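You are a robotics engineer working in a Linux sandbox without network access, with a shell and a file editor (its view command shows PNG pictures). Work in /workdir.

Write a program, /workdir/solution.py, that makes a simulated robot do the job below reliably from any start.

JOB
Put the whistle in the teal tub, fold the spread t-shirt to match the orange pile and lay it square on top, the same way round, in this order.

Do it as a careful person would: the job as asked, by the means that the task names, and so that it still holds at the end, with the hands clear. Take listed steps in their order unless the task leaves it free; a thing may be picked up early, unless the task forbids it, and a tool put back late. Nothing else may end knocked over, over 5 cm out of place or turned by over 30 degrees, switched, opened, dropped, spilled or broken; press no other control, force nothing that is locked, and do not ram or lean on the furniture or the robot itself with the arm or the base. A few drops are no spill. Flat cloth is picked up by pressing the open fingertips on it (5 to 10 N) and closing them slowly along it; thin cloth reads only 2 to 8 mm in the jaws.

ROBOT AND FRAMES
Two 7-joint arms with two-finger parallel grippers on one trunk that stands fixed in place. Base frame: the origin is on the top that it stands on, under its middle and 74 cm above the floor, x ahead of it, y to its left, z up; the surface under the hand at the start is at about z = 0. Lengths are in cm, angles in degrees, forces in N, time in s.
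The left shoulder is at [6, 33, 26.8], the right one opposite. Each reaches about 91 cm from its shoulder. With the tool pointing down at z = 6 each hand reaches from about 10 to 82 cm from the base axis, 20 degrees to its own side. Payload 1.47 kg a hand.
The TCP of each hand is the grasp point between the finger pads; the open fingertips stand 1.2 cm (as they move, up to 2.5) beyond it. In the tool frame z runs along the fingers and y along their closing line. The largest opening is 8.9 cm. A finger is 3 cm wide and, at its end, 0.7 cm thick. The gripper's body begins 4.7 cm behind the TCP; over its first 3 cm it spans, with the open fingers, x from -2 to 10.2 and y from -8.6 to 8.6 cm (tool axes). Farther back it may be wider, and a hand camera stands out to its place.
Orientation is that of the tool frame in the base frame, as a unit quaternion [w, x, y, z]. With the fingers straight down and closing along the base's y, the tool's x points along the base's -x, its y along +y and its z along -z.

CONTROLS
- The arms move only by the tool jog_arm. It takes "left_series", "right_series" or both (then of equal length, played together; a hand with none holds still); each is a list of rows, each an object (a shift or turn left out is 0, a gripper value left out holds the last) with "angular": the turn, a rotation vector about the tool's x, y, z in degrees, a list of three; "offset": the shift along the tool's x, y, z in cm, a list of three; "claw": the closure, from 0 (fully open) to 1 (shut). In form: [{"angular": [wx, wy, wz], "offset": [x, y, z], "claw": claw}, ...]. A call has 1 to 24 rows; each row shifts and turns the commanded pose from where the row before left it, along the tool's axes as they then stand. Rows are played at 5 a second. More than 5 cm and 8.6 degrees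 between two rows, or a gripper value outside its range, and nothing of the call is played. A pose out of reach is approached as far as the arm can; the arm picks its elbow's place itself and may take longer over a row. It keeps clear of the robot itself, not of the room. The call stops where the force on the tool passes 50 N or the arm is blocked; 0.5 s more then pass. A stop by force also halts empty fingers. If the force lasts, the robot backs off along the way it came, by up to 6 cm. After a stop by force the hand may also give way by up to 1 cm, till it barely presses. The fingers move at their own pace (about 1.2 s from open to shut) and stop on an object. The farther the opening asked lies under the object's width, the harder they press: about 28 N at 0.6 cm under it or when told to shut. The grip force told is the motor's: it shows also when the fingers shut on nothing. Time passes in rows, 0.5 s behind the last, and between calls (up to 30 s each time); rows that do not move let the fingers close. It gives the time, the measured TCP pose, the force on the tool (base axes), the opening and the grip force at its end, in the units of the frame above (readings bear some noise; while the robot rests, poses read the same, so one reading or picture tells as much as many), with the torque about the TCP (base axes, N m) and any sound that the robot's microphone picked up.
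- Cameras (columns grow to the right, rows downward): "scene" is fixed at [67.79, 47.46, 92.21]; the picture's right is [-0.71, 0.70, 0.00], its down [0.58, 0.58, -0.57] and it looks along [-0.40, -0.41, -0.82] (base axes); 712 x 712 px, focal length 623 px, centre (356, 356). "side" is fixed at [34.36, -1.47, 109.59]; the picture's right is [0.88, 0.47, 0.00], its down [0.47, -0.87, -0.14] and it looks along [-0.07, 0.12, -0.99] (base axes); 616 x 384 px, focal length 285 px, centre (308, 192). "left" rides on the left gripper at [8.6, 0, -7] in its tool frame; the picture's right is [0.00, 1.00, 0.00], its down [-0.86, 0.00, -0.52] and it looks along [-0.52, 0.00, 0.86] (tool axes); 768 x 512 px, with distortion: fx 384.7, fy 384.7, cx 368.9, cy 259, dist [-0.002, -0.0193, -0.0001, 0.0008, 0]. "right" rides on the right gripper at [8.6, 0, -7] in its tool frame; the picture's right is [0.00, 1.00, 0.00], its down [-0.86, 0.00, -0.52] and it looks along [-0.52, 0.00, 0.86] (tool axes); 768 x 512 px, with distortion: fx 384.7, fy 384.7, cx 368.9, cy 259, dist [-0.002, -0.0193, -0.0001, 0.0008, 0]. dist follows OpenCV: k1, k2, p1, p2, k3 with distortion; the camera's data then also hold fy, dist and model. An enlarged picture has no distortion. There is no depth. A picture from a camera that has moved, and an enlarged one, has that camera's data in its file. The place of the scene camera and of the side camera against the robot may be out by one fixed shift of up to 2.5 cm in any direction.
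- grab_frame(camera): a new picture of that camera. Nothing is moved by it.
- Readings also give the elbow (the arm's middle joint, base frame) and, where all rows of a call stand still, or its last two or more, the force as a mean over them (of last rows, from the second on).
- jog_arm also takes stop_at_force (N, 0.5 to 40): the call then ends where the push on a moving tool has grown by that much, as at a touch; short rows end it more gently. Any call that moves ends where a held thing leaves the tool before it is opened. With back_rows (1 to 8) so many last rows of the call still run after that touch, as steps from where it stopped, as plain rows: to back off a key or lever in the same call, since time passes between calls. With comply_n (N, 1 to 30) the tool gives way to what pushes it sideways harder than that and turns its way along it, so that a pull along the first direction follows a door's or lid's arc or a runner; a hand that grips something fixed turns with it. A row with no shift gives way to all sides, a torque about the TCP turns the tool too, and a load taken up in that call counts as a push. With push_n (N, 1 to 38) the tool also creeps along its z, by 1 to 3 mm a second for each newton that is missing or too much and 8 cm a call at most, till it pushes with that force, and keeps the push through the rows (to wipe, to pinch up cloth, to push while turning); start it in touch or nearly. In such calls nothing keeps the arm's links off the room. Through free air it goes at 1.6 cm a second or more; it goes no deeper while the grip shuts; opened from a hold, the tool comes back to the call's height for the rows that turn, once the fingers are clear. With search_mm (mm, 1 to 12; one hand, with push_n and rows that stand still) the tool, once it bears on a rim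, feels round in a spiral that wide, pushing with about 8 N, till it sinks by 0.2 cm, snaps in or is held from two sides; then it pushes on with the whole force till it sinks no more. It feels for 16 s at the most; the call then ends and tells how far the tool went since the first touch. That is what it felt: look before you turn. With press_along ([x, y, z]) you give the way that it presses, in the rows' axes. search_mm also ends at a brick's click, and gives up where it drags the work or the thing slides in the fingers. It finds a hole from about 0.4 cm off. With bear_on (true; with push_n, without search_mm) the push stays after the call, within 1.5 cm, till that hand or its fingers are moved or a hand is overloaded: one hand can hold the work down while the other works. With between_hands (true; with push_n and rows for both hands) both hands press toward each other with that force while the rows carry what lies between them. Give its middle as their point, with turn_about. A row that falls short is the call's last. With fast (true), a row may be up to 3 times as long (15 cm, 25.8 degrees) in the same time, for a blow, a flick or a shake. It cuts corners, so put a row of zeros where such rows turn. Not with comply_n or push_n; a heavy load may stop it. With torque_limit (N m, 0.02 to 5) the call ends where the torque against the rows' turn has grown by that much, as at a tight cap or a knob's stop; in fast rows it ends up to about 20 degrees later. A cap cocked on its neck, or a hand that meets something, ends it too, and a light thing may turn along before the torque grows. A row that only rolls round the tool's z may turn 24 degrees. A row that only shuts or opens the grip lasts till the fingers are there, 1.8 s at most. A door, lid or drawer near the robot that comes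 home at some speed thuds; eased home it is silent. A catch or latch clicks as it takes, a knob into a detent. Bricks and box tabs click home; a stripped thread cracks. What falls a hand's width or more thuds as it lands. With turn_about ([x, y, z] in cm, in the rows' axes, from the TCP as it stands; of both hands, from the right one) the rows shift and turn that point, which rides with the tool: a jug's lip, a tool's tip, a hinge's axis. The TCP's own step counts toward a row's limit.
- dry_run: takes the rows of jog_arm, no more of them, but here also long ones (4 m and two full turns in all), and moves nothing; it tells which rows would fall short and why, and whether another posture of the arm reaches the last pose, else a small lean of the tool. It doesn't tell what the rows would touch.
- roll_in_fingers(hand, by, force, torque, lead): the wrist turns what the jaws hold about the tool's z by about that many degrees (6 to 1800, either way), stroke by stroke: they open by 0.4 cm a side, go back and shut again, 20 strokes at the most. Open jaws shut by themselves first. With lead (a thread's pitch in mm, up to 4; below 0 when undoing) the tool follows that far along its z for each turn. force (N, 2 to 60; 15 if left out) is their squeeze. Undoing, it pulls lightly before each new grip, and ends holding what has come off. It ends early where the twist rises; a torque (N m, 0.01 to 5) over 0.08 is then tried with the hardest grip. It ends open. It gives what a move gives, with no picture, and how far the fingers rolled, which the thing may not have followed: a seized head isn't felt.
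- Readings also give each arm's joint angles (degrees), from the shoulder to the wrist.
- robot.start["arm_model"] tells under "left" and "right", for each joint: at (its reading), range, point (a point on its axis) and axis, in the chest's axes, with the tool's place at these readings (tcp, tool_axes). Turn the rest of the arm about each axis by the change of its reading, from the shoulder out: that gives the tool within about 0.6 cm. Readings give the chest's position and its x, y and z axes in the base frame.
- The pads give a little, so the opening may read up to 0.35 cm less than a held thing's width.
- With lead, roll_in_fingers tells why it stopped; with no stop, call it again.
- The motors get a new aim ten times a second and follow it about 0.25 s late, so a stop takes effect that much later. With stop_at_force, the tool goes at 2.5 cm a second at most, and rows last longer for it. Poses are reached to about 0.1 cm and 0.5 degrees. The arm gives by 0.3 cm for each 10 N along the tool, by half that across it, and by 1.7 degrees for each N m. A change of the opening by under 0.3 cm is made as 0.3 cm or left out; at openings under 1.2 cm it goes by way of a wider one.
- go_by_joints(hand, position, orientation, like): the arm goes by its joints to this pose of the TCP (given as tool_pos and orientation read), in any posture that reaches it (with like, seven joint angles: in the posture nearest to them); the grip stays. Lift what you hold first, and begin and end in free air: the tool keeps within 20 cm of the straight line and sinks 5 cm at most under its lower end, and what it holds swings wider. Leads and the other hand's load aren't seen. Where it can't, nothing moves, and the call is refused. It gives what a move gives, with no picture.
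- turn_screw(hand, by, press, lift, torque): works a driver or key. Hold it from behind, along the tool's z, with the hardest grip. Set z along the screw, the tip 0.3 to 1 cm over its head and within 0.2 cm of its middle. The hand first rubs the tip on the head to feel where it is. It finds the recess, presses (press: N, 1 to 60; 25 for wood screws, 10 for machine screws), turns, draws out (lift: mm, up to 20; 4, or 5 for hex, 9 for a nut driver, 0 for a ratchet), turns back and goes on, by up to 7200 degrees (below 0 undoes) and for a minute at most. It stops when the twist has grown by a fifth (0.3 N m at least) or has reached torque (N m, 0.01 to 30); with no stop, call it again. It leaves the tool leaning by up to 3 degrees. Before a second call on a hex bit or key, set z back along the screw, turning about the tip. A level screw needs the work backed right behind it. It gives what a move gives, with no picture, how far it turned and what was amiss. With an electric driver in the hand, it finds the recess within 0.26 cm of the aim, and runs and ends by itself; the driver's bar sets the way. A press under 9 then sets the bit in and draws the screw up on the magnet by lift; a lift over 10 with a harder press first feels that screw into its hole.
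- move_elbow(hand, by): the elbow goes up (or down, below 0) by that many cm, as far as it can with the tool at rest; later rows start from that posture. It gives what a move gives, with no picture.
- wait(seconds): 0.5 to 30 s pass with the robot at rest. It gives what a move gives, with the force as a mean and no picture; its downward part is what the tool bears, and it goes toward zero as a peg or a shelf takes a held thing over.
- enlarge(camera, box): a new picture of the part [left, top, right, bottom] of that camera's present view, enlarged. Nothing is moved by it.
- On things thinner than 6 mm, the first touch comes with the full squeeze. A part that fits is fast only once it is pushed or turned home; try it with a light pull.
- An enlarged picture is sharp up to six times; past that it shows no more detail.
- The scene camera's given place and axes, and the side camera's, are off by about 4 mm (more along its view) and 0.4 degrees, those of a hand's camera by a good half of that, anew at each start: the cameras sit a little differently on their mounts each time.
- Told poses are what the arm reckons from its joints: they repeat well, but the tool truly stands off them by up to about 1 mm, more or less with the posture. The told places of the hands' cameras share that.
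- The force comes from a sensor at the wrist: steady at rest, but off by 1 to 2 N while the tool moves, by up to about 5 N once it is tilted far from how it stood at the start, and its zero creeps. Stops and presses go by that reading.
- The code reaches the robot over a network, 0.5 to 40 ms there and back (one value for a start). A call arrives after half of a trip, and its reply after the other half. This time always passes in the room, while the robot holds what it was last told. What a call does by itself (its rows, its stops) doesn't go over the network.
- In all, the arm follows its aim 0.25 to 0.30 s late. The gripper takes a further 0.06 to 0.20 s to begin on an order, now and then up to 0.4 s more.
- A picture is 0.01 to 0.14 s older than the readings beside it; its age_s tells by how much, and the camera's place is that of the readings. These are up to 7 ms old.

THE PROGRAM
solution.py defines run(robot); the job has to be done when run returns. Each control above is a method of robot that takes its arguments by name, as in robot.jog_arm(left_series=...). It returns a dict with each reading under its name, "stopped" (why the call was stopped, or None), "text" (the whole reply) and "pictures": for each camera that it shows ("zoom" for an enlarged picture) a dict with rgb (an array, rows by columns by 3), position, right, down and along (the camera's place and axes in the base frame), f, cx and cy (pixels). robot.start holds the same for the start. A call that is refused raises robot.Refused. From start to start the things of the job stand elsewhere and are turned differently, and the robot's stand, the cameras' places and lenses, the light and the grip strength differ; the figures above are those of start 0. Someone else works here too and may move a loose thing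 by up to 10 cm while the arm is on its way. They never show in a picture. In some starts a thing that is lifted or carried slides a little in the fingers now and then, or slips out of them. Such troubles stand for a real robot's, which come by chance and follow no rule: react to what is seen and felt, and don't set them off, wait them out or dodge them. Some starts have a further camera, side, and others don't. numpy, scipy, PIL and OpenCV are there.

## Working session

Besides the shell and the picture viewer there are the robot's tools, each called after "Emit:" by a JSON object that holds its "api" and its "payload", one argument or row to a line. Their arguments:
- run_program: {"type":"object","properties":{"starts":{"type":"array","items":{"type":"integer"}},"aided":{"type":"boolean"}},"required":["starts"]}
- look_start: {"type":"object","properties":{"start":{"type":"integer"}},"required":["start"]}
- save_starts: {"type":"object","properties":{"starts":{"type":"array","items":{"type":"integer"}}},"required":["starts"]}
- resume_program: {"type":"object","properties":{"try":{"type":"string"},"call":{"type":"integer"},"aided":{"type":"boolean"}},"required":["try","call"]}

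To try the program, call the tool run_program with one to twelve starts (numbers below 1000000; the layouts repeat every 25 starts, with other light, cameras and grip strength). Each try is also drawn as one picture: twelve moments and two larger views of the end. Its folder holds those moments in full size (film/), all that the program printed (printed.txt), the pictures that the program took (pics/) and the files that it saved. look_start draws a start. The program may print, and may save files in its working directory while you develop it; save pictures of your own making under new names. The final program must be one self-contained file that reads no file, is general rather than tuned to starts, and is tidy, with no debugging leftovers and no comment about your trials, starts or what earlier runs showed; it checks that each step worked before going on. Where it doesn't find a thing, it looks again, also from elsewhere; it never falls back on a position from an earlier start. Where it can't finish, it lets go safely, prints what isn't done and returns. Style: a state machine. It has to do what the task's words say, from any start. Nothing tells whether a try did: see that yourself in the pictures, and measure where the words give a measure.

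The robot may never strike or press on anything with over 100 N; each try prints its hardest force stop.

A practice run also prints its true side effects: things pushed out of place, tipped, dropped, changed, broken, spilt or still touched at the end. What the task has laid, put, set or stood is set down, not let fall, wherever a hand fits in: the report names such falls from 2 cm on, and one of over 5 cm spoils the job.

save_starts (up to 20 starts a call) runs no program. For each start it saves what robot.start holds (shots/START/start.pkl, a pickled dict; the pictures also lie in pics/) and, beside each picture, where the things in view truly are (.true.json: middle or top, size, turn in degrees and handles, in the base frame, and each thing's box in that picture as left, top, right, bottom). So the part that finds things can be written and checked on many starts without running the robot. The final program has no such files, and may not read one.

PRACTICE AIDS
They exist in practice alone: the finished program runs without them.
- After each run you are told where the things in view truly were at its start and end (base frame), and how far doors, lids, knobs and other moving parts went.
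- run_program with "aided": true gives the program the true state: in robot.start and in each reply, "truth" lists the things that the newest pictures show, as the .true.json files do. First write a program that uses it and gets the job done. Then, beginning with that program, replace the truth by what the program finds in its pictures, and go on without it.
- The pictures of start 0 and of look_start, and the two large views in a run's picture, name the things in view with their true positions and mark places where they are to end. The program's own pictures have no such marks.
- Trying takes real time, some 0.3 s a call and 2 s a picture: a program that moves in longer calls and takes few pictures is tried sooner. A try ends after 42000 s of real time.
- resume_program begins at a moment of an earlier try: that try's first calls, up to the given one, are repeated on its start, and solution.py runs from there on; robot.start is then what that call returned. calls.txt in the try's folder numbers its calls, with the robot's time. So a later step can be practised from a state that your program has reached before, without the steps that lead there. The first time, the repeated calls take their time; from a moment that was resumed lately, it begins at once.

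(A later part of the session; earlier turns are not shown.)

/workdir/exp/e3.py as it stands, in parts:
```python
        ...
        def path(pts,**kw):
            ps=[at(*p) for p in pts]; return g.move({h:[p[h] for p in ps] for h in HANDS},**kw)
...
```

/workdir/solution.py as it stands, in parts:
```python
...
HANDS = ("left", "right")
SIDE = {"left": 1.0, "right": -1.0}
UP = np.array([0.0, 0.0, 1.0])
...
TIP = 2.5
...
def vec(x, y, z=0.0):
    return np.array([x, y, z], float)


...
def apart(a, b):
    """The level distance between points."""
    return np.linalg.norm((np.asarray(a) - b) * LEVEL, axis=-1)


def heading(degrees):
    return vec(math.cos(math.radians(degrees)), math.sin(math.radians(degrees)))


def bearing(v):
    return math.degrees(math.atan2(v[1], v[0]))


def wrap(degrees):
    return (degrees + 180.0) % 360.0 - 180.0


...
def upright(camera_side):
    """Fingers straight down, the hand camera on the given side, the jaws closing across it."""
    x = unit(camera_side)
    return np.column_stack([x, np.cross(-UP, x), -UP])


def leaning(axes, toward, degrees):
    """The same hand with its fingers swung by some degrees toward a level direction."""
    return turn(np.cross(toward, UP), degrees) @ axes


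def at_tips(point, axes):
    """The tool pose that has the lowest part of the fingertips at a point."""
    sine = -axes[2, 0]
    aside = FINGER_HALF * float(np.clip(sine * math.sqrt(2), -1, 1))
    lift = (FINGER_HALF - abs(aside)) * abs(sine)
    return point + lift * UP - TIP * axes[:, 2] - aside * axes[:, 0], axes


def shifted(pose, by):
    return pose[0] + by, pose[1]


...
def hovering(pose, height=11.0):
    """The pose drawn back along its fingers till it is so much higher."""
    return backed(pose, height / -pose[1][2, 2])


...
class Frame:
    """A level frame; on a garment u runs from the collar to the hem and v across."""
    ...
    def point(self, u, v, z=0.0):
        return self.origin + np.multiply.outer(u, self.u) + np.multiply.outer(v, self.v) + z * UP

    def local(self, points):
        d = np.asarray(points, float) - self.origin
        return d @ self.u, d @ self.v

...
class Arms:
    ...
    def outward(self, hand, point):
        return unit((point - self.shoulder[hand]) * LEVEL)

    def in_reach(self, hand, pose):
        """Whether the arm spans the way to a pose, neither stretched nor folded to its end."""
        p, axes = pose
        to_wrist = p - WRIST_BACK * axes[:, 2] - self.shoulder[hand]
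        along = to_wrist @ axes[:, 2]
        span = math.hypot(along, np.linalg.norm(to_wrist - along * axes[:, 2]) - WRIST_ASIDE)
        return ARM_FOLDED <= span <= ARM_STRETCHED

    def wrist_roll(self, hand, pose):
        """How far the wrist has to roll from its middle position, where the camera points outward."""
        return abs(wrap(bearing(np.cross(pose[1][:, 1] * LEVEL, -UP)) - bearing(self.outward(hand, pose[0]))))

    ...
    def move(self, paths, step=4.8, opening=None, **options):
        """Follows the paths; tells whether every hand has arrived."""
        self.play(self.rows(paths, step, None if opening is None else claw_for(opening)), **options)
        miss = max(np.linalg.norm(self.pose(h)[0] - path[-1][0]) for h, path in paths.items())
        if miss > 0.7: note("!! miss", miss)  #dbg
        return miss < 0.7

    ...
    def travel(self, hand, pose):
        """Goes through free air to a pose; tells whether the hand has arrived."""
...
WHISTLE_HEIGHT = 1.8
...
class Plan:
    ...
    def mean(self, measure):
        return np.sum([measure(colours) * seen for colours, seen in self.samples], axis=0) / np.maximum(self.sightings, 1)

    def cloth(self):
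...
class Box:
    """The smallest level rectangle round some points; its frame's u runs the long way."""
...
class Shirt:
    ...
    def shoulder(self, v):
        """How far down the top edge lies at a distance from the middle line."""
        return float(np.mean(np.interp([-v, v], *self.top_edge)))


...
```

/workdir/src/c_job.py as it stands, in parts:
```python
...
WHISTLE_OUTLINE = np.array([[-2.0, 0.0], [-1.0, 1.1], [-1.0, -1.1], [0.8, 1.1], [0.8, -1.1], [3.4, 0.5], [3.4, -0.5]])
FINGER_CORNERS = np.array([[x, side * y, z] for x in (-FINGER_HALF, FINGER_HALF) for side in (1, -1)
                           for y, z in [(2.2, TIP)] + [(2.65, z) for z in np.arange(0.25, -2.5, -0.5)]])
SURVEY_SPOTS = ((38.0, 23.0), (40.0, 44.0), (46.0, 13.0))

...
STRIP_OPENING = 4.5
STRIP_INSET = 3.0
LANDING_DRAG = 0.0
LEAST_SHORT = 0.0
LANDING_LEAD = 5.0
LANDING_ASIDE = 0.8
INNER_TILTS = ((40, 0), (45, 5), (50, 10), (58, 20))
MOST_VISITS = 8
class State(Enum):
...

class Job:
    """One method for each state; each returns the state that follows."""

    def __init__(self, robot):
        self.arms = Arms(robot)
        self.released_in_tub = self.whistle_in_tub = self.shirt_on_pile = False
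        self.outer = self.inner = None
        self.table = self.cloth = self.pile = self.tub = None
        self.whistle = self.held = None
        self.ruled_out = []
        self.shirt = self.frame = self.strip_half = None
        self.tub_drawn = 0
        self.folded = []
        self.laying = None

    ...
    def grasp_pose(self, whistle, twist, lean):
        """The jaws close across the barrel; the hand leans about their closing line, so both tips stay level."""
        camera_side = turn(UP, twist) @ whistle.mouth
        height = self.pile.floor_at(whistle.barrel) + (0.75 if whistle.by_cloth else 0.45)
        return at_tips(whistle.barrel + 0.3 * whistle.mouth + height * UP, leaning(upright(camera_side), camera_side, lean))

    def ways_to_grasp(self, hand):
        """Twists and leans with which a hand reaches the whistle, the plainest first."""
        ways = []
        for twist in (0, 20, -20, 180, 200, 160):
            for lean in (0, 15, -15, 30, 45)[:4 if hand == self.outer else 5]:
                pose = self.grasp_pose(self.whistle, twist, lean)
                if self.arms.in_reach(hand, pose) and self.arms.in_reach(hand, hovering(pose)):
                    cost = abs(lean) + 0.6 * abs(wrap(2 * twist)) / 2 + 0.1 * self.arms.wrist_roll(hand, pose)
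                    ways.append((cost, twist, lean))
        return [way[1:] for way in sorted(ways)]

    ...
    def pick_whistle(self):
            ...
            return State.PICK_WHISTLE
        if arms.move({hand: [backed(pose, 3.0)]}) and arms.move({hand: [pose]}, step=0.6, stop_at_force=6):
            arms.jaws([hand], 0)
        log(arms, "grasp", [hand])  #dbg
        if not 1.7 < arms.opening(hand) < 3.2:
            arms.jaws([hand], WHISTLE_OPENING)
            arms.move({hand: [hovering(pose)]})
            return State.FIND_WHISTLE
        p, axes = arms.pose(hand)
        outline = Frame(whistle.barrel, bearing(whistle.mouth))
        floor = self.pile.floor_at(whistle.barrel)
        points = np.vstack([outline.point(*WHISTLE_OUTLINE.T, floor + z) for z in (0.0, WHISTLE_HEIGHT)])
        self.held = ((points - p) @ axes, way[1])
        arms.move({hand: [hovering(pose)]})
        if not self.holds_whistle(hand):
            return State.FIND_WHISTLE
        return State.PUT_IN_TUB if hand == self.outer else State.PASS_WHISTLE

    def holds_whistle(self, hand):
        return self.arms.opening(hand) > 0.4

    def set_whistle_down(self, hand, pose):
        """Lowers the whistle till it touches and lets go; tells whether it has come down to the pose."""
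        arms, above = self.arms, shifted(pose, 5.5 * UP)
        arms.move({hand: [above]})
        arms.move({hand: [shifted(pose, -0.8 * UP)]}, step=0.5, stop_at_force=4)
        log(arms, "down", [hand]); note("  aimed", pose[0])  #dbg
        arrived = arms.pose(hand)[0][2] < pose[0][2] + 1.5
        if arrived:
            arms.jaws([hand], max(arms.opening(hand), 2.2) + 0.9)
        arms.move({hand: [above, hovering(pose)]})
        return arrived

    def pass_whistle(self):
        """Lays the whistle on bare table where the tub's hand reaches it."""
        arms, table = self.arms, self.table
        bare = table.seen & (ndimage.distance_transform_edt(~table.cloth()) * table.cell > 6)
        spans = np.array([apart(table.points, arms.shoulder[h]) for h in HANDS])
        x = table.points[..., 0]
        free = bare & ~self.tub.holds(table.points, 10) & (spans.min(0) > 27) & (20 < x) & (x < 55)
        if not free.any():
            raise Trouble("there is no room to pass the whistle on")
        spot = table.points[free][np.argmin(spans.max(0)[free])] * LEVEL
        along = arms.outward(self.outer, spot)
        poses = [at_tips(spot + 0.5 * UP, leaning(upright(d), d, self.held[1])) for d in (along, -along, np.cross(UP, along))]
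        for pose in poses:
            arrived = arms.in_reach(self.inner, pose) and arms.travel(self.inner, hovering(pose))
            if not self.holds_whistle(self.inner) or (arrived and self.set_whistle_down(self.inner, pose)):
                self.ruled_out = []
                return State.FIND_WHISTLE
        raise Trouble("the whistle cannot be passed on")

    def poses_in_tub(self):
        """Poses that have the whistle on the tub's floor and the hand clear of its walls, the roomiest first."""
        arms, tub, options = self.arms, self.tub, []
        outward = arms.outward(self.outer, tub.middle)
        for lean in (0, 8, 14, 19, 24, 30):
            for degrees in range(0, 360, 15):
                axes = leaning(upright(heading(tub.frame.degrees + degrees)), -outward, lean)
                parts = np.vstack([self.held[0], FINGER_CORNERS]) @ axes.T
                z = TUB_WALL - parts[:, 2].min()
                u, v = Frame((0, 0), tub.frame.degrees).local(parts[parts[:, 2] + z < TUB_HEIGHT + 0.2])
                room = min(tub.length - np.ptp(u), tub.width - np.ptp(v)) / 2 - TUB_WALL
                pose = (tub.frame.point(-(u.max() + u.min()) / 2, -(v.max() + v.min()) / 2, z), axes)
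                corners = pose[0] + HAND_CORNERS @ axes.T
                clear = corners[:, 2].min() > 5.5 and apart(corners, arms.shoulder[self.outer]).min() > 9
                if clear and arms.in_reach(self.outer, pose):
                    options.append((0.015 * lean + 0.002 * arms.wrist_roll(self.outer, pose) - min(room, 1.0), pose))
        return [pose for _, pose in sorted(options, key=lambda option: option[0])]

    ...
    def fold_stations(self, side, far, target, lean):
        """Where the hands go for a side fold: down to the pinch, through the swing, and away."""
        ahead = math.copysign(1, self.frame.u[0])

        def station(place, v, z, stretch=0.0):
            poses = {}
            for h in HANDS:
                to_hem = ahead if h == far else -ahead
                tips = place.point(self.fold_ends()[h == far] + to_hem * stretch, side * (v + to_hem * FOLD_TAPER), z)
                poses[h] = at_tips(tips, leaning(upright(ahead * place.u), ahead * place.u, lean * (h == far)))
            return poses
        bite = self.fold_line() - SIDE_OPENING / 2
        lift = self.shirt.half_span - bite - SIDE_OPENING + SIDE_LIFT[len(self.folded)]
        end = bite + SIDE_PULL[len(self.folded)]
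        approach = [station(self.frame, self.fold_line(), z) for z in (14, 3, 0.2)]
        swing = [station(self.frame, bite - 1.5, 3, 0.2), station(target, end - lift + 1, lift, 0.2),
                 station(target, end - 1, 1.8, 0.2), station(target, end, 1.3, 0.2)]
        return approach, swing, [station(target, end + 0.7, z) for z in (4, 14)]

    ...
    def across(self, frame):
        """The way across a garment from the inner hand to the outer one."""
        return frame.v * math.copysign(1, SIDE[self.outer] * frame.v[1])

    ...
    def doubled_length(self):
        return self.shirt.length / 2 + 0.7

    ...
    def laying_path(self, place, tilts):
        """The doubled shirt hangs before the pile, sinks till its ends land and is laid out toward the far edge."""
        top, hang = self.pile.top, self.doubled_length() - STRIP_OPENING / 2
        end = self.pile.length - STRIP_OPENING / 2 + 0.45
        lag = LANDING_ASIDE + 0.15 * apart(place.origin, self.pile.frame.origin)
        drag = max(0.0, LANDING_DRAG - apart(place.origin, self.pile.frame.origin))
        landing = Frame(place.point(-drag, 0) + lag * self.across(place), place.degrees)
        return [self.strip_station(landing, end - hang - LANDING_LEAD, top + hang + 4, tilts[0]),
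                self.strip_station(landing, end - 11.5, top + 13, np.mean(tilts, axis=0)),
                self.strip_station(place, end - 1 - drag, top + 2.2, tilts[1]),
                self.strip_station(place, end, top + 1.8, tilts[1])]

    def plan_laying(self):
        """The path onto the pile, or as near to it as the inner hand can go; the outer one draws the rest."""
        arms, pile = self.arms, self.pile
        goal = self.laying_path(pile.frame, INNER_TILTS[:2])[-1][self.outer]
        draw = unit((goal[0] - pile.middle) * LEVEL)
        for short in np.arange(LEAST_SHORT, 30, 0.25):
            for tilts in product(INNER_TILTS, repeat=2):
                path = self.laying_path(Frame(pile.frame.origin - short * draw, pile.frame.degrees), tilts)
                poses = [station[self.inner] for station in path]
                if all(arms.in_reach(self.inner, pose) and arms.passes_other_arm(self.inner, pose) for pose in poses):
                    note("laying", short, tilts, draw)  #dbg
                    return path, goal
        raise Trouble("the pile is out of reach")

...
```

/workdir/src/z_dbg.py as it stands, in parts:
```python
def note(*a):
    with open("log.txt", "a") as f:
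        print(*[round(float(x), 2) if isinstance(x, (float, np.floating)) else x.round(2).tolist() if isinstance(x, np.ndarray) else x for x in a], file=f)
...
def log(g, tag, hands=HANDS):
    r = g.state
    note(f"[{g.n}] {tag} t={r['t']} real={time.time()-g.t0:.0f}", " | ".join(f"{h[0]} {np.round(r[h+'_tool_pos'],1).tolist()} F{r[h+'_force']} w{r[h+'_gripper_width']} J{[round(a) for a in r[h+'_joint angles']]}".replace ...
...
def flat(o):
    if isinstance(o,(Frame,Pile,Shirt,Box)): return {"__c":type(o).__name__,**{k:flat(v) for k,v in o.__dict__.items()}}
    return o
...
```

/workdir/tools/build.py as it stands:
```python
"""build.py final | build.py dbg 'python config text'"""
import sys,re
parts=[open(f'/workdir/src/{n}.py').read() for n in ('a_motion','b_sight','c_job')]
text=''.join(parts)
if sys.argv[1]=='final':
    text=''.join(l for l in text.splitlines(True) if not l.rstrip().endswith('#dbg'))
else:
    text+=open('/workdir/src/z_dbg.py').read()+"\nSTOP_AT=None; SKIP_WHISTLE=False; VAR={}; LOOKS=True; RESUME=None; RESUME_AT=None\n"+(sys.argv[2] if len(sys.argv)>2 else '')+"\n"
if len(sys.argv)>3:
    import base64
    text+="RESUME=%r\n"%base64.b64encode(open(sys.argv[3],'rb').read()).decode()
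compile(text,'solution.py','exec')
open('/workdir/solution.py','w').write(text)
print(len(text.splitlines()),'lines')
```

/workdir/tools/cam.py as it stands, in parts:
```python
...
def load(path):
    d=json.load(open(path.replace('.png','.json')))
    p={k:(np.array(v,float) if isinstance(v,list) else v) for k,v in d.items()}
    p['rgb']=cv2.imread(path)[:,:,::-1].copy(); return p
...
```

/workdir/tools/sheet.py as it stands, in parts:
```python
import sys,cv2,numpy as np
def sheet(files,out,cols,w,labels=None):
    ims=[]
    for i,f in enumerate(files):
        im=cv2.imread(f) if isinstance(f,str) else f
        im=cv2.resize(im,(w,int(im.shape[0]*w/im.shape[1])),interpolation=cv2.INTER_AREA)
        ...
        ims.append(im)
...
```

View /workdir/view/a.png

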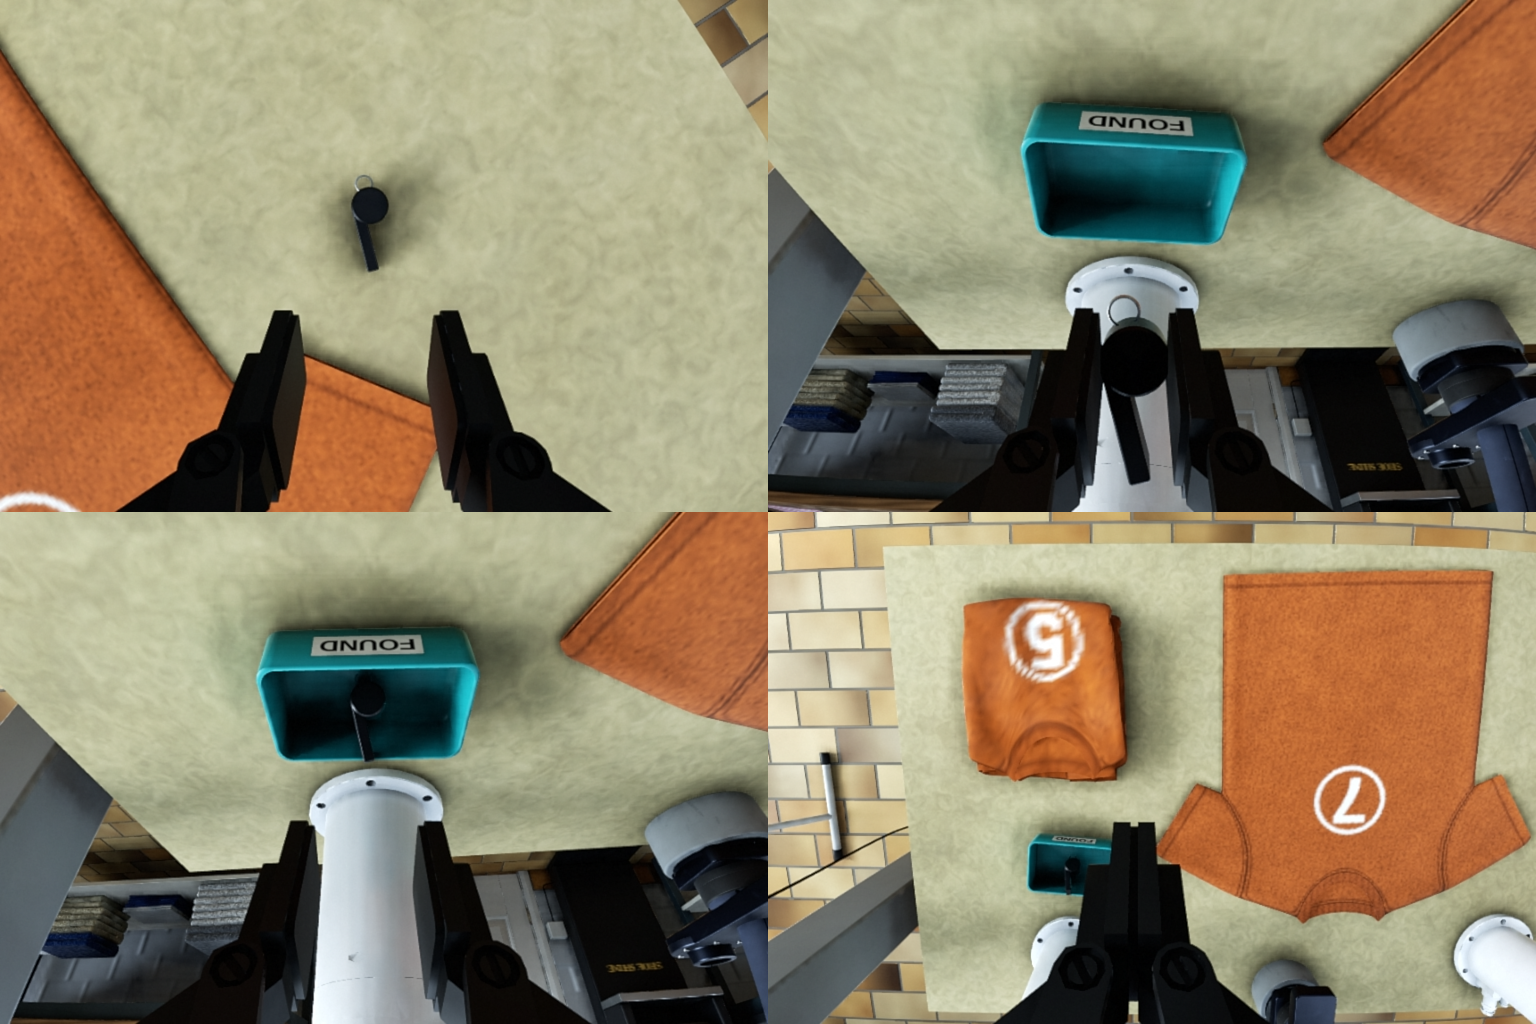

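```bash
cd /workdir && cat tools/otest.py; ls tools shots | head -60; python3 -c "
import json
d=json.load(open('shots/13/pics/000_scene.true.json'))
t=d['things'] if isinstance(d,dict) else d
for x in t: print({k:v for k,v in x.items() if k!='box'})
" | cut -c1-400
```

```text
import sys,glob,pickle,os
sys.path.insert(0,'/workdir/tools'); os.chdir('/tmp')
exec(open('/workdir/solution.py').read())
from cam import load
class R:
    start=pickle.load(open('/workdir/shots/0/start.pkl','rb'))
def note(*a): print(*[round(float(x),2) if isinstance(x,(float,np.floating)) else x.round(2).tolist() if isinstance(x,np.ndarray) else x for x in a])
def mkjob(s,run='009'):
    j=Job(R); f=sorted(glob.glob(f'/workdir/runs/{run}_start{s}/pics/*.png')); f=[x for x in f if '/000_' not in x and 'scene' not in x]
    sv=[View(load(x),0.0) for x in f[:2]]; piles=j.look_at_cloth(sv); near=j.table.middle(piles[0]); j.shirt=Shirt(j.table,j.cloth); j.frame=j.shirt.frame
    j.outer,j.inner=HANDS if near[1]>0 else HANDS[::-1]; j.pile=Pile([View(load(x),0.0) for x in f[2:4]],near,j.shirt.frame.u); j.strip_half=10.1; j.tub=locate_tub(sv)
    return j,f
if __name__=='__main__':
  for s in (1,20,21,23,9,16):
    j,f=mkjob(s); print('==',s)
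    for T in (INNER_TILTS,INNER_TILTS+((65,25),),INNER_TILTS+((65,30),),INNER_TILTS+((70,30),)):
        old=INNER_TILTS; INNER_TILTS=T
        try: j.plan_laying()
        except Trouble as e: print(e)
        INNER_TILTS=old
    k=sorted(glob.glob(f'/workdir/runs/009_start{s}/s_*_over_scene.jpg'))
    calls=[x for x in sorted(glob.glob(f'/workdir/runs/009_start{s}/pics/*_{j.outer}.png'))]
    for x in calls:
        p=load(x)
        if 36<p['position'][2]<42: print(x[-14:],j.pile.follow(View(p,0.7)))
shots:
0
1
10
11
12
13
14
15
16
17
18
19
2
20
21
22
23
24
3
4
5
6
7
8
9

tools:
build.py
cam.py
hang.py
judge.py
otest.py
ptest.py
ptest2.py
ptest3.py
segtest.py
sheet.py
strips.py
tab.py
{'name': 'whistle', 'centre': [36.5, -38.6, 0.9], 'size': [4.9, 2.2, 1.8], 'yaw': -19.0, 'tilt': 0, 'foot_top_z': [0.0, 1.8]}
{'name': 'teal tub', 'top': [22.0, 32.2, 0.4], 'size': [11.0, 6.6], 'yaw': 85.0}
{'name': 'orange t-shirt', 'centre': [35.4, -7.3, 0.2], 'corners': [[61.9, -24.8, 0.2], [60.8, 11.7, 0.3], [21.9, 19.7, 0.3], [23.5, -35.1, 0.3]], 'top_z': 0.8, 'own_corners': [[61.9, -24.8, 0.2], [60.8, 11.7, 0.3], [21.9, 19.7, 0.3], [23.5, -35.1, 0.3]], 'lies_open': 1.0, 'neck': [13.0, -8.0, 0.2]}
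{'name': 'folded orange t-shirt', 'centre': [45.5, 35.3, 3.1], 'size': [21.5, 24.4, 2.1], 'yaw': 91.0, 'tilt': 0, 'foot_top_z': [2.1, 4.1]}
{'name': 'folded orange t-shirt', 'centre': [44.7, 34.8, 1.0], 'size': [21.5, 24.4, 2.1], 'yaw': 89.0, 'tilt': 0, 'foot_top_z': [-0.2, 2.2]}
{'name': 'teal tub', 'centre': [22.0, 32.2, 2.0], 'size': [12.0, 7.5, 4.0], 'yaw': 85.0, 'tilt': 0, 'foot_top_z': [0.0, 4.0]}
```

```bash
cd /workdir && cp -r src src_014 && python3 - <<'E'
import re
p='src/c_job.py'; s=open(p).read()
def rep(a,b,n=1):
    global s
    assert s.count(a)>=1,a
    assert n!=1 or s.count(a)==1,(s.count(a),a)
    s=s.replace(a,b)
rep('''SURVEY_SPOTS = ((38.0''','''MOST_TILT = 26.0
SURVEY_SPOTS = ((38.0''')
rep('''class Job:
    """One method''','''class Grip:
    """How the whistle sits in a hand."""

    def __init__(self, hand, pose, lean, whistle, floor):
        p, axes = pose
        outline = Frame(whistle.barrel, bearing(whistle.mouth))
        points = np.vstack([outline.point(*WHISTLE_OUTLINE.T, floor + z) for z in (0.0, WHISTLE_HEIGHT)])
        self.hand, self.lean = hand, lean
        self.points, self.up = (points - p) @ axes, UP @ axes

    def tilt(self, axes):
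        """How far from level the whistle is with the hand turned so."""
        return math.degrees(math.acos(min(1.0, axes[2] @ self.up)))


class Job:
    """One method''')
rep("self.whistle = self.held = None","self.whistle = self.grip = None")
rep('''        p, axes = arms.pose(hand)
        outline = Frame(whistle.barrel, bearing(whistle.mouth))
        floor = self.pile.floor_at(whistle.barrel)
        points = np.vstack([outline.point(*WHISTLE_OUTLINE.T, floor + z) for z in (0.0, WHISTLE_HEIGHT)])
        self.held = ((points - p) @ axes, way[1])
''','''        self.grip = Grip(hand, arms.pose(hand), way[1], whistle, self.pile.floor_at(whistle.barrel))
''')
rep("return State.PUT_IN_TUB if hand == self.outer else State.PASS_WHISTLE","return State.PUT_IN_TUB if hand == self.outer and self.poses_in_tub() else State.PASS_WHISTLE")
rep('''        arms.move({hand: [shifted(pose, -0.8 * UP)]}, step=0.5, stop_at_force=4)
        log(arms, "down", [hand]); note("  aimed", pose[0])  #dbg
        arrived = arms.pose(hand)[0][2] < pose[0][2] + 1.5
        if arrived:
''','''        for _ in range(3):
            arms.move({hand: [shifted(pose, -0.8 * UP)]}, step=0.5, stop_at_force=4)
            log(arms, "down", [hand]); note("  aimed", pose[0])  #dbg
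            gap = arms.pose(hand)[0][2] - pose[0][2]
            if gap < 0.6:
                break
        arrived = gap < 1.5
        if arrived:
''')
rep('''        """Lays the whistle on bare table where the tub's hand reaches it."""
        arms, table = self.arms, self.table
''','''        """Lays the whistle on bare table where the tub's hand can take it upright."""
        arms, table, hand = self.arms, self.table, self.grip.hand
''')
rep('''        poses = [at_tips(spot + 0.5 * UP, leaning(upright(d), d, self.held[1])) for d in (along, -along, np.cross(UP, along))]
        for pose in poses:
            arrived = arms.in_reach(self.inner, pose) and arms.travel(self.inner, hovering(pose))
            if not self.holds_whistle(self.inner) or (arrived and self.set_whistle_down(self.inner, pose)):
''','''        for camera_side in (along, -along, np.cross(UP, along)):
            pose = at_tips(spot + 0.5 * UP, leaning(upright(camera_side), camera_side, self.grip.lean))
            arrived = arms.in_reach(hand, pose) and arms.travel(hand, hovering(pose))
            if not self.holds_whistle(hand) or (arrived and self.set_whistle_down(hand, pose)):
''')
rep("parts = np.vstack([self.held[0], FINGER_CORNERS]) @ axes.T","parts = np.vstack([self.grip.points, FINGER_CORNERS]) @ axes.T")
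rep('''                if clear and arms.in_reach(self.outer, pose):
                    options.append((0.015 * lean + 0.002 * arms.wrist_roll(self.outer, pose) - min(room, 1.0), pose))
''','''                if clear and self.grip.tilt(axes) < MOST_TILT and arms.in_reach(self.outer, pose):
                    cost = 0.01 * (lean + self.grip.tilt(axes)) + 0.002 * arms.wrist_roll(self.outer, pose)
                    options.append((cost - min(room, 1.0), pose))
                    ROOM[id(pose)] = (round(room, 2), lean, degrees, round(self.grip.tilt(axes)))  #dbg
''')
open(p,'w').write(s)
p='src/z_dbg.py'; s=open(p).read()
rep('"held"','"grip"'); rep("(Frame,Pile,Shirt,Box)","(Frame,Pile,Shirt,Box,Grip)")
s+="ROOM={}\n"
open(p,'w').write(s)
E
cat > tools/tubtest.py <<'E'
import sys,json,pickle,os
os.chdir('/tmp')
exec(open('/workdir/solution.py').read())
class P: 
    def floor_at(s,p): return 0.0
class W: pass
for L in range(25):
    class R: start=pickle.load(open(f'/workdir/shots/{L}/start.pkl','rb'))
    d=json.load(open(f'/workdir/shots/{L}/pics/000_scene.true.json')); t=d['things'] if isinstance(d,dict) else d
    if os.path.exists(f'/workdir/shots/{L}/pics/000_side.true.json'):
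        d=json.load(open(f'/workdir/shots/{L}/pics/000_side.true.json')); t=t+(d['things'] if isinstance(d,dict) else d)
    for c in ('left','right'):
        d=json.load(open(f'/workdir/shots/{L}/pics/000_{c}.true.json')); t=t+(d['things'] if isinstance(d,dict) else d)
    w=[x for x in t if x['name']=='whistle']; tb=[x for x in t if x['name']=='teal tub' and 'centre' in x]
    if not w or not tb: print(L,'missing',bool(w),bool(tb)); continue
    w,tb=w[0],tb[0]
    j=Job(R); j.pile=P(); j.outer,j.inner=HANDS if tb['centre'][1]>0 else HANDS[::-1]
    F=Frame(tb['centre'],tb['yaw']); j.tub=Box(np.array([F.point(a*6.05,b*3.8) for a in(1,-1) for b in(1,-1)]))
    out=[]
    for case in ('true','relay'):
        x=W(); x.by_cloth=False
        if case=='true': x.mouth=heading(w['yaw']+180); x.barrel=vec(*w['centre'][:2])-1.2*x.mouth
        else: x.barrel=vec(32,21*SIDE[j.outer]); x.mouth=j.arms.outward(j.outer,x.barrel)
        j.whistle=x; ways=j.ways_to_grasp(j.outer)
        if not ways: out.append('inner'); continue
        j.grip=Grip(j.outer,j.grasp_pose(x,*ways[0]),ways[0][1],x,0.0); ps=j.poses_in_tub()
        out.append((ways[0],len(ps),ROOM[id(ps[0])] if ps else None))
    print(L,'r',round(float(apart(j.tub.middle,j.arms.shoulder[j.outer])),1),'rel',round(wrap(2*(tb['yaw']-bearing(j.arms.outward(j.outer,j.tub.middle))))/2),*out)
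E
python3 tools/build.py dbg '{}' && python3 tools/tubtest.py 2>&1 | sed 's/np.float64//g'
```

```text
1284 lines
0 r 21.5 rel 33 ((180, 15), 73, ((0.7), 8, 0, 22)) ((0, 0), 83, ((0.67), 8, 0, 8))
1 r 17.5 rel 88 ((180, 15), 32, ((0.53), 19, 0, 24)) ((0, 0), 40, ((0.51), 14, 270, 14))
2 r 15.6 rel 66 ((180, 0), 26, ((0.48), 19, 0, 19)) ((0, 0), 27, ((0.52), 19, 255, 19))
3 r 13.7 rel 83 ((180, 30), 4, ((0.06), 24, 45, 23)) ((0, 0), 10, ((0.27), 24, 0, 24))
4 r 13.8 rel 83 ((0, 0), 10, ((0.27), 24, 0, 24)) ((0, 0), 10, ((0.27), 24, 0, 24))
5 missing True False
6 missing True False
7 r 19.9 rel 59 ((180, 15), 57, ((0.78), 8, 0, 20)) ((0, 0), 62, ((0.59), 14, 300, 14))
8 r 15.4 rel 88 ((180, 15), 19, ((0.53), 19, 0, 24)) ((0, 0), 25, ((0.44), 19, 180, 19))
9 r 16.7 rel 83 ((0, 0), 32, ((0.46), 19, 240, 19)) ((0, 0), 32, ((0.46), 19, 240, 19))
10 r 19.8 rel 73 ((20, 15), 49, ((0.77), 14, 75, 8)) ((0, 0), 61, ((0.58), 14, 300, 14))
11 r 15.4 rel 80 ((180, 0), 21, ((0.44), 19, 0, 19)) ((0, 0), 22, ((0.46), 19, 240, 19))
12 r 14.6 rel 84 ((180, 0), 11, ((0.27), 24, 0, 24)) ((0, 0), 11, ((0.27), 24, 0, 24))
13 r 16.0 rel 88 ((180, 30), 11, ((0.33), 24, 60, 16)) ((0, 0), 28, ((0.44), 19, 0, 19))
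14 r 16.4 rel 47 ((180, 0), 25, ((0.55), 19, 0, 19)) ((0, 0), 28, ((0.61), 19, 0, 19))
15 r 14.9 rel -80 ((0, 30), 6, ((0.41), 24, 120, 19)) ((0, 0), 11, ((0.28), 24, 180, 24))
16 r 41.9 rel -40 ((0, 0), 107, ((0.7), 0, 180, 0)) ((0, 0), 107, ((0.7), 0, 180, 0))
17 r 15.9 rel 56 ((0, 0), 27, ((0.52), 19, 255, 19)) ((0, 0), 27, ((0.52), 19, 255, 19))
18 r 16.2 rel 52 ((180, 0), 26, ((0.53), 19, 0, 19)) ((0, 0), 28, ((0.5), 19, 270, 19))
19 r 21.8 rel 25 inner ((0, 0), 83, ((0.68), 8, 0, 8))
20 r 16.8 rel -90 ((180, 15), 27, ((0.53), 19, 180, 24)) ((0, 0), 32, ((0.45), 19, 180, 19))
21 r 18.2 rel 54 ((180, 15), 46, ((0.7), 14, 0, 26)) ((0, 0), 58, ((0.6), 14, 300, 14))
22 r 22.4 rel 56 ((180, 0), 82, ((0.65), 8, 0, 8)) ((0, 0), 83, ((0.62), 8, 300, 8))
23 r 27.9 rel 35 ((180, 0), 106, ((0.7), 0, 0, 0)) ((0, 0), 107, ((0.7), 0, 0, 0))
24 r 22.5 rel -10 ((180, 0), 82, ((0.69), 8, 0, 8)) ((0, 0), 83, ((0.69), 8, 0, 8))
```

```bash
cd /workdir && cat tools/judge.py && python3 tools/judge.py 014 414 419 418 421 423 424
```

```text
"""judge.py RUN start... : top view (true pile rectangle, +-2.5) and two side views for each try"""
import sys,glob,pickle,json,cv2,numpy as np
sys.path.insert(0,'/workdir/tools')
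from cam import load,loadj,project
run=sys.argv[1]; cols=[]
for s in sys.argv[2:]:
    d=glob.glob(f'/workdir/runs/{run}_*start{s}')[0] if not s.startswith('/') else s
    L=int(d.split('start')[-1].split('_')[0])%25
    t=[]
    for c in('scene','left','right'):
        a=json.load(open(f'/workdir/shots/{L}/pics/000_{c}.true.json')); t+=a['things'] if isinstance(a,dict) else a
    P=max([x for x in t if x['name']=='folded orange t-shirt' and 'centre' in x],key=lambda x:x['centre'][2])
    y=np.radians(P['yaw']-90); u=np.array([np.cos(y),np.sin(y),0]); v=np.array([-u[1],u[0],0]); c=np.array([*P['centre'][:2],0])
    f=glob.glob(d+'/s_*_top_*.jpg')
    if f: p=loadj(f[0])
    else: p=load([x for x in sorted(glob.glob(d+'/pics/*.png')) if 'scene' not in x and 'side' not in x][-1])
    R=1/8.; g=np.arange(-16.5,16.5,R)
    X=c+g[:,None,None]*u+g[None,:,None]*v+[0,0,5.3]
    a,b=project(p,X); im=cv2.remap(p['rgb'],(a-.5).astype('f4'),(b-.5).astype('f4'),cv2.INTER_CUBIC)[:,:,::-1].copy()
    for m,col in((0,(255,255,0)),(2.5,(0,255,0))):
        q=lambda x:int(round((x+16.5)/R))
        for k in range(q(-10.75-m),q(10.75+m),5): im[q(-12.2-m),k]=col; im[q(12.2+m),k]=col
        for k in range(q(-12.2-m),q(12.2+m),5): im[k,q(-10.75-m)]=col; im[k,q(10.75+m)]=col
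    cv2.putText(im,s[-12:],(2,12),0,.45,(255,0,0),1); col=[im]
    for tag in 'ab':
        f=glob.glob(d+f'/s_*_{tag}_*.jpg')
        if f:
            p=loadj(f[0]); sg=1 if (p['position']-c)@v>0 else -1
            e=unit=(c+[0,0,4]-p['position']); e/=np.linalg.norm(e); w=np.cross(u,e); w*=np.sign(w[2]); h=np.arange(8,-6.5,-R)
            X=c+[0,0,4]+h[:,None,None]*w*1.3-[0,0,3]+g[None,:,None]*u*1.4
            a,b=project(p,X); col.append(cv2.remap(p['rgb'],(a-.5).astype('f4'),(b-.5).astype('f4'),cv2.INTER_AREA)[:,:,::-1])
        else: col.append(np.zeros((116,264,3),np.uint8))
    cols.append(np.vstack(col))
rows=[np.hstack(cols[i:i+6]+[np.zeros_like(cols[0])]*(0 if len(cols)<=6 else 6-len(cols[i:i+6]))) for i in range(0,len(cols),6)]
cv2.imwrite('/workdir/view/j.png',np.vstack(rows))
```

View /workdir/view/j.png

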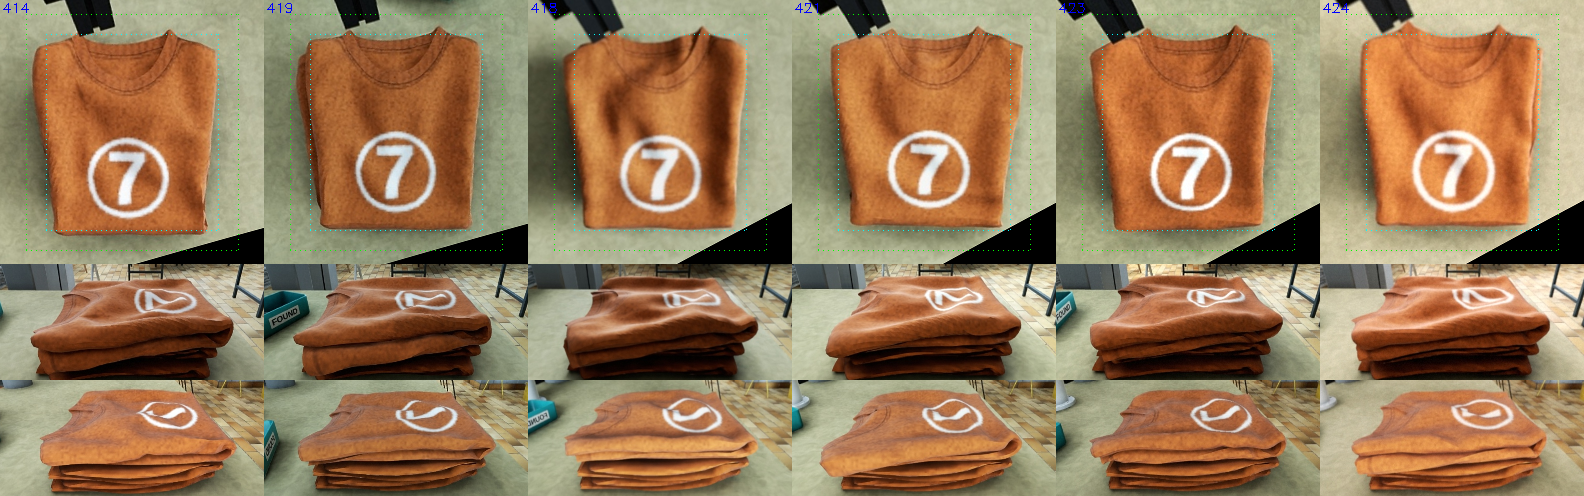

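```bash
cd /workdir && python3 - <<'E'
p='src/c_job.py'; s=open(p).read()
def rep(a,b,n=1):
    global s
    assert s.count(a)>=1,a
    assert n!=1 or s.count(a)==1,(s.count(a),a)
    s=s.replace(a,b)
rep("MOST_TILT = 26.0","MOST_TILT = 31.0")
rep("[:4 if hand == self.outer else 5]","[:3 if hand == self.outer else 5]")
rep('''LANDING_DRAG = 0.0
LEAST_SHORT = 0.0
LANDING_LEAD = 5.0
LANDING_ASIDE = 0.8
''','''LAST_DRAW = 6.0
LANDING_LEAD = 2.0
LANDING_ASIDE = 1.0
''')
rep('''        lag = LANDING_ASIDE + 0.15 * apart(place.origin, self.pile.frame.origin)
        drag = max(0.0, LANDING_DRAG - apart(place.origin, self.pile.frame.origin))
        landing = Frame(place.point(-drag, 0) + lag * self.across(place), place.degrees)
''','''        lag = LANDING_ASIDE + 0.22 * apart(place.origin, self.pile.frame.origin)
        landing = Frame(place.point(0, 0.25 * self.folded[0]) + lag * self.across(place), place.degrees)
''')
rep("end - 1 - drag,","end - 1,")
rep("np.arange(LEAST_SHORT, 30, 0.25)","np.arange(LAST_DRAW, 30, 0.25)")
rep('''"""The path onto the pile, or as near to it as the inner hand can go; the outer one draws the rest."""''',
    '''"""A path that both hands reach, short of the pile's place; the outer hand draws the rest, which smooths the cloth."""''')
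open(p,'w').write(s)
E
cat > tools/laytest.py <<'E'
import sys,json,pickle,os
os.chdir('/tmp')
exec(open('/workdir/solution.py').read())
if len(sys.argv)>1: exec(sys.argv[1])
LAST=[]
def note(*a): LAST[:]=a
for L in range(25):
    class R: start=pickle.load(open(f'/workdir/shots/{L}/start.pkl','rb'))
    t=[]
    for c in ('scene','side','left','right'):
        f=f'/workdir/shots/{L}/pics/000_{c}.true.json'
        if os.path.exists(f):
            d=json.load(open(f)); t=t+(d['things'] if isinstance(d,dict) else d)
    tb=[x for x in t if x['name']=='teal tub']
    if not tb: print(L,'no tub'); continue
    tb=tb[0]; c=tb.get('centre',tb.get('top'))
    P=max([x for x in t if x['name']=='folded orange t-shirt' and 'centre' in x],key=lambda x:x['centre'][2])
    j=Job(R); j.outer,j.inner=HANDS if P['centre'][1]>0 else HANDS[::-1]
    F=Frame(c,tb['yaw']); j.tub=Box(np.array([F.point(a*6.05,b*3.8) for a in(1,-1) for b in(1,-1)]))
    deg=wrap(2*(P['yaw']-90))/2+(180 if L==16 else 0)
    p=object.__new__(Pile); p.length,p.width,p.top=24.0,21.2,4.3; p.middle=vec(*P['centre'][:2]); p.frame=Frame(p.middle-12*heading(deg),deg); j.pile=p
    class S: length=49.8
    j.shirt=S; j.strip_half=9.4; j.folded=[1,-1]
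    path,goal=j.plan_laying(); hang=j.doubled_length()-STRIP_OPENING/2
    tips=[np.mean([st[h][0]+TIP*st[h][1][:,2] for h in HANDS],0) for st in path]
    best=99
    for a in np.linspace(0,1,60):
        m=tips[0]+(tips[1]-tips[0])*a; z=max(m[2]-hang,0); pts=m+np.linspace(-12,12,25)[:,None]*p.frame.v
        u,v=j.tub.frame.local(pts); d=np.hypot(np.maximum(abs(u)-6.05,0),np.maximum(abs(v)-3.8,0)).min()
        best=min(best,math.hypot(d,max(z-4,0)))
    # lying before the draw
    m=tips[-1]-hang*p.frame.u; pts=m+np.linspace(-12,12,25)[:,None]*p.frame.v
    u,v=j.tub.frame.local(pts); d=np.hypot(np.maximum(abs(u)-6.05,0),np.maximum(abs(v)-3.8,0)).min()
    print(L,'pile',P['centre'][:2],round(deg),'tub',c[:2],tb['yaw'],'short',LAST[1],LAST[2],'clear',round(best,1),'lying',round(d,1))
E
python3 tools/build.py dbg '{}' && python3 tools/laytest.py; echo; python3 tools/laytest.py LANDING_LEAD=5 | awk '{print $1,$(NF-2)}' | tr '\n' ';'
```

```text
1282 lines
0 pile [45.5, 45.3] 1 tub [22.6, 46.7] 73.0 short 6.0 ((40, 0), (40, 0)) clear 1.4 lying 0.0
1 pile [45.5, 35.3] 1 tub [23.4, 35.2] 95.0 short 6.0 ((40, 0), (40, 0)) clear 1.7 lying 0.0
2 pile [45.5, 45.3] 1 tub [21.4, 35.6] 76.0 short 6.0 ((40, 0), (40, 0)) clear 2.5 lying 0.9
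3 pile [45.5, 40.3] 1 tub [18.5, 38.7] 108.0 short 6.0 ((40, 0), (40, 0)) clear 4.4 lying 3.4
4 pile [45.5, 45.3] 1 tub [19.6, 35.3] 93.0 short 6.0 ((40, 0), (40, 0)) clear 4.7 lying 3.9
5 pile [45.5, 45.3] 1 tub [14.4, 46.4] 76.0 short 6.0 ((40, 0), (40, 0)) clear 7.4 lying 7.6
6 pile [45.5, 45.3] 1 tub [18.1, 48.2] 126.0 short 6.0 ((40, 0), (40, 0)) clear 3.7 lying 2.6
7 pile [45.5, 55.3] 1 tub [19.0, 48.1] 108.0 short 7.75 ((45, 5), (58, 20)) clear 3.1 lying 1.7
8 pile [45.5, 35.3] 1 tub [21.3, 30.9] 80.0 short 6.0 ((40, 0), (40, 0)) clear 2.8 lying 1.2
9 pile [45.5, 45.3] 1 tub [22.6, 34.9] 90.0 short 6.0 ((40, 0), (40, 0)) clear 2.6 lying 1.0
10 pile [45.5, 45.3] 1 tub [25.0, 38.5] 89.0 short 6.0 ((40, 0), (40, 0)) clear 0.8 lying 0.0
11 pile [45.5, 45.3] 1 tub [20.2, 38.9] 103.0 short 6.0 ((40, 0), (40, 0)) clear 3.5 lying 2.3
12 pile [45.5, 45.3] 1 tub [19.5, 38.6] 107.0 short 6.0 ((40, 0), (40, 0)) clear 3.8 lying 2.6
13 pile [45.5, 35.3] 1 tub [22.0, 32.2] 85.0 short 6.0 ((40, 0), (40, 0)) clear 2.6 lying 1.0
14 pile [45.5, 45.3] 1 tub [15.4, 46.4] 102.0 short 6.0 ((40, 0), (40, 0)) clear 6.9 lying 7.0
15 pile [45.5, 35.3] 1 tub [20.2, 37.4] 117.0 short 6.0 ((40, 0), (40, 0)) clear 2.6 lying 1.1
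16 pile [14.5, -55.3] 181 tub [39.6, -58.1] -77.0 short 18.0 ((58, 20), (40, 0)) clear 0.0 lying 0.0
17 pile [45.5, 55.3] 1 tub [13.8, 46.8] 117.0 short 7.75 ((45, 5), (58, 20)) clear 6.3 lying 6.2
18 pile [45.5, 55.3] 1 tub [15.7, 46.0] 105.0 short 7.75 ((45, 5), (58, 20)) clear 5.7 lying 5.3
19 pile [45.5, 45.3] 1 tub [21.4, 48.5] 70.0 short 6.0 ((40, 0), (40, 0)) clear 2.0 lying 0.3
20 pile [45.5, 45.3] 1 tub [21.6, 39.2] 112.0 short 6.0 ((40, 0), (40, 0)) clear 2.0 lying 0.2
21 pile [45.5, 55.3] 1 tub [13.5, 49.6] 120.0 short 7.75 ((45, 5), (58, 20)) clear 6.4 lying 6.3
22 pile [45.5, 55.3] 1 tub [21.0, 49.7] 104.0 short 7.75 ((45, 5), (58, 20)) clear 1.9 lying 0.1
23 pile [45.5, 55.3] 1 tub [18.2, 58.1] 99.0 short 7.75 ((45, 5), (58, 20)) clear 4.1 lying 3.1
24 pile [45.5, 55.3] 1 tub [13.7, 54.1] 60.0 short 7.75 ((45, 5), (58, 20)) clear 6.1 lying 5.9

0 0.1;1 0.2;2 1.0;3 2.6;4 3.0;5 5.4;6 2.1;7 1.5;8 1.2;9 1.0;10 0.0;11 1.8;12 2.1;13 1.0;14 5.0;15 1.1;16 0.0;17 4.4;18 3.9;19 0.5;20 0.5;21 4.4;22 0.5;23 2.4;24 4.2;
```

```bash
cd /workdir && R=runs/014_start416; ls $R $R/film; python3 tools/sheet.py view/a.png 3 520 $R/s_*_over_scene.jpg $R/s_*_laid_scene.jpg $R/s_*_top_*.jpg $(ls $R/film/* | tail -3); grep -E "^tub|^pile" $R/log.txt
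```

```text
runs/014_start416:
calls.txt
film
film.png
follow.jpg
job_030_MEASURE_SHIRT.pkl
job_041_MEASURE_SHIRT.pkl
job_057_MEASURE_SHIRT.pkl
job_073_MEASURE_SHIRT.pkl
job_078_PINCH_STRIP.pkl
job_090_CARRY_STRIP.pkl
job_093_LAY_ON_PILE.pkl
job_100_CHECK_STACK.pkl
log.txt
pics
pile.pkl
plan_005.jpg
plan_035.jpg
plan_046.jpg
plan_062.jpg
plan_078.jpg
printed.txt
s_089_pinch_scene.jpg
s_089_pinch_scene.pkl
s_092_over_scene.jpg
s_092_over_scene.pkl
s_095_laid_scene.jpg
s_095_laid_scene.pkl
s_107_top_right.jpg
s_107_top_right.pkl
s_110_b_right.jpg
s_110_b_right.pkl
solution.py

runs/014_start416/film:
00_0s.png
01_13s.png
02_32s.png
03_44s.png
04_55s.png
05_73s.png
06_85s.png
07_107s.png
08_124s.png
09_132s.png
10_146s.png
11_159s.png
pile [26.29, -54.77, 0.0] 181.06 23.95 21.23 2.9
tub [39.4, -57.94, 0.0] 103.24 11.84 7.53
pile [27.27, -52.81, 0.0] 184.87 25.92 21.12 5.8
```

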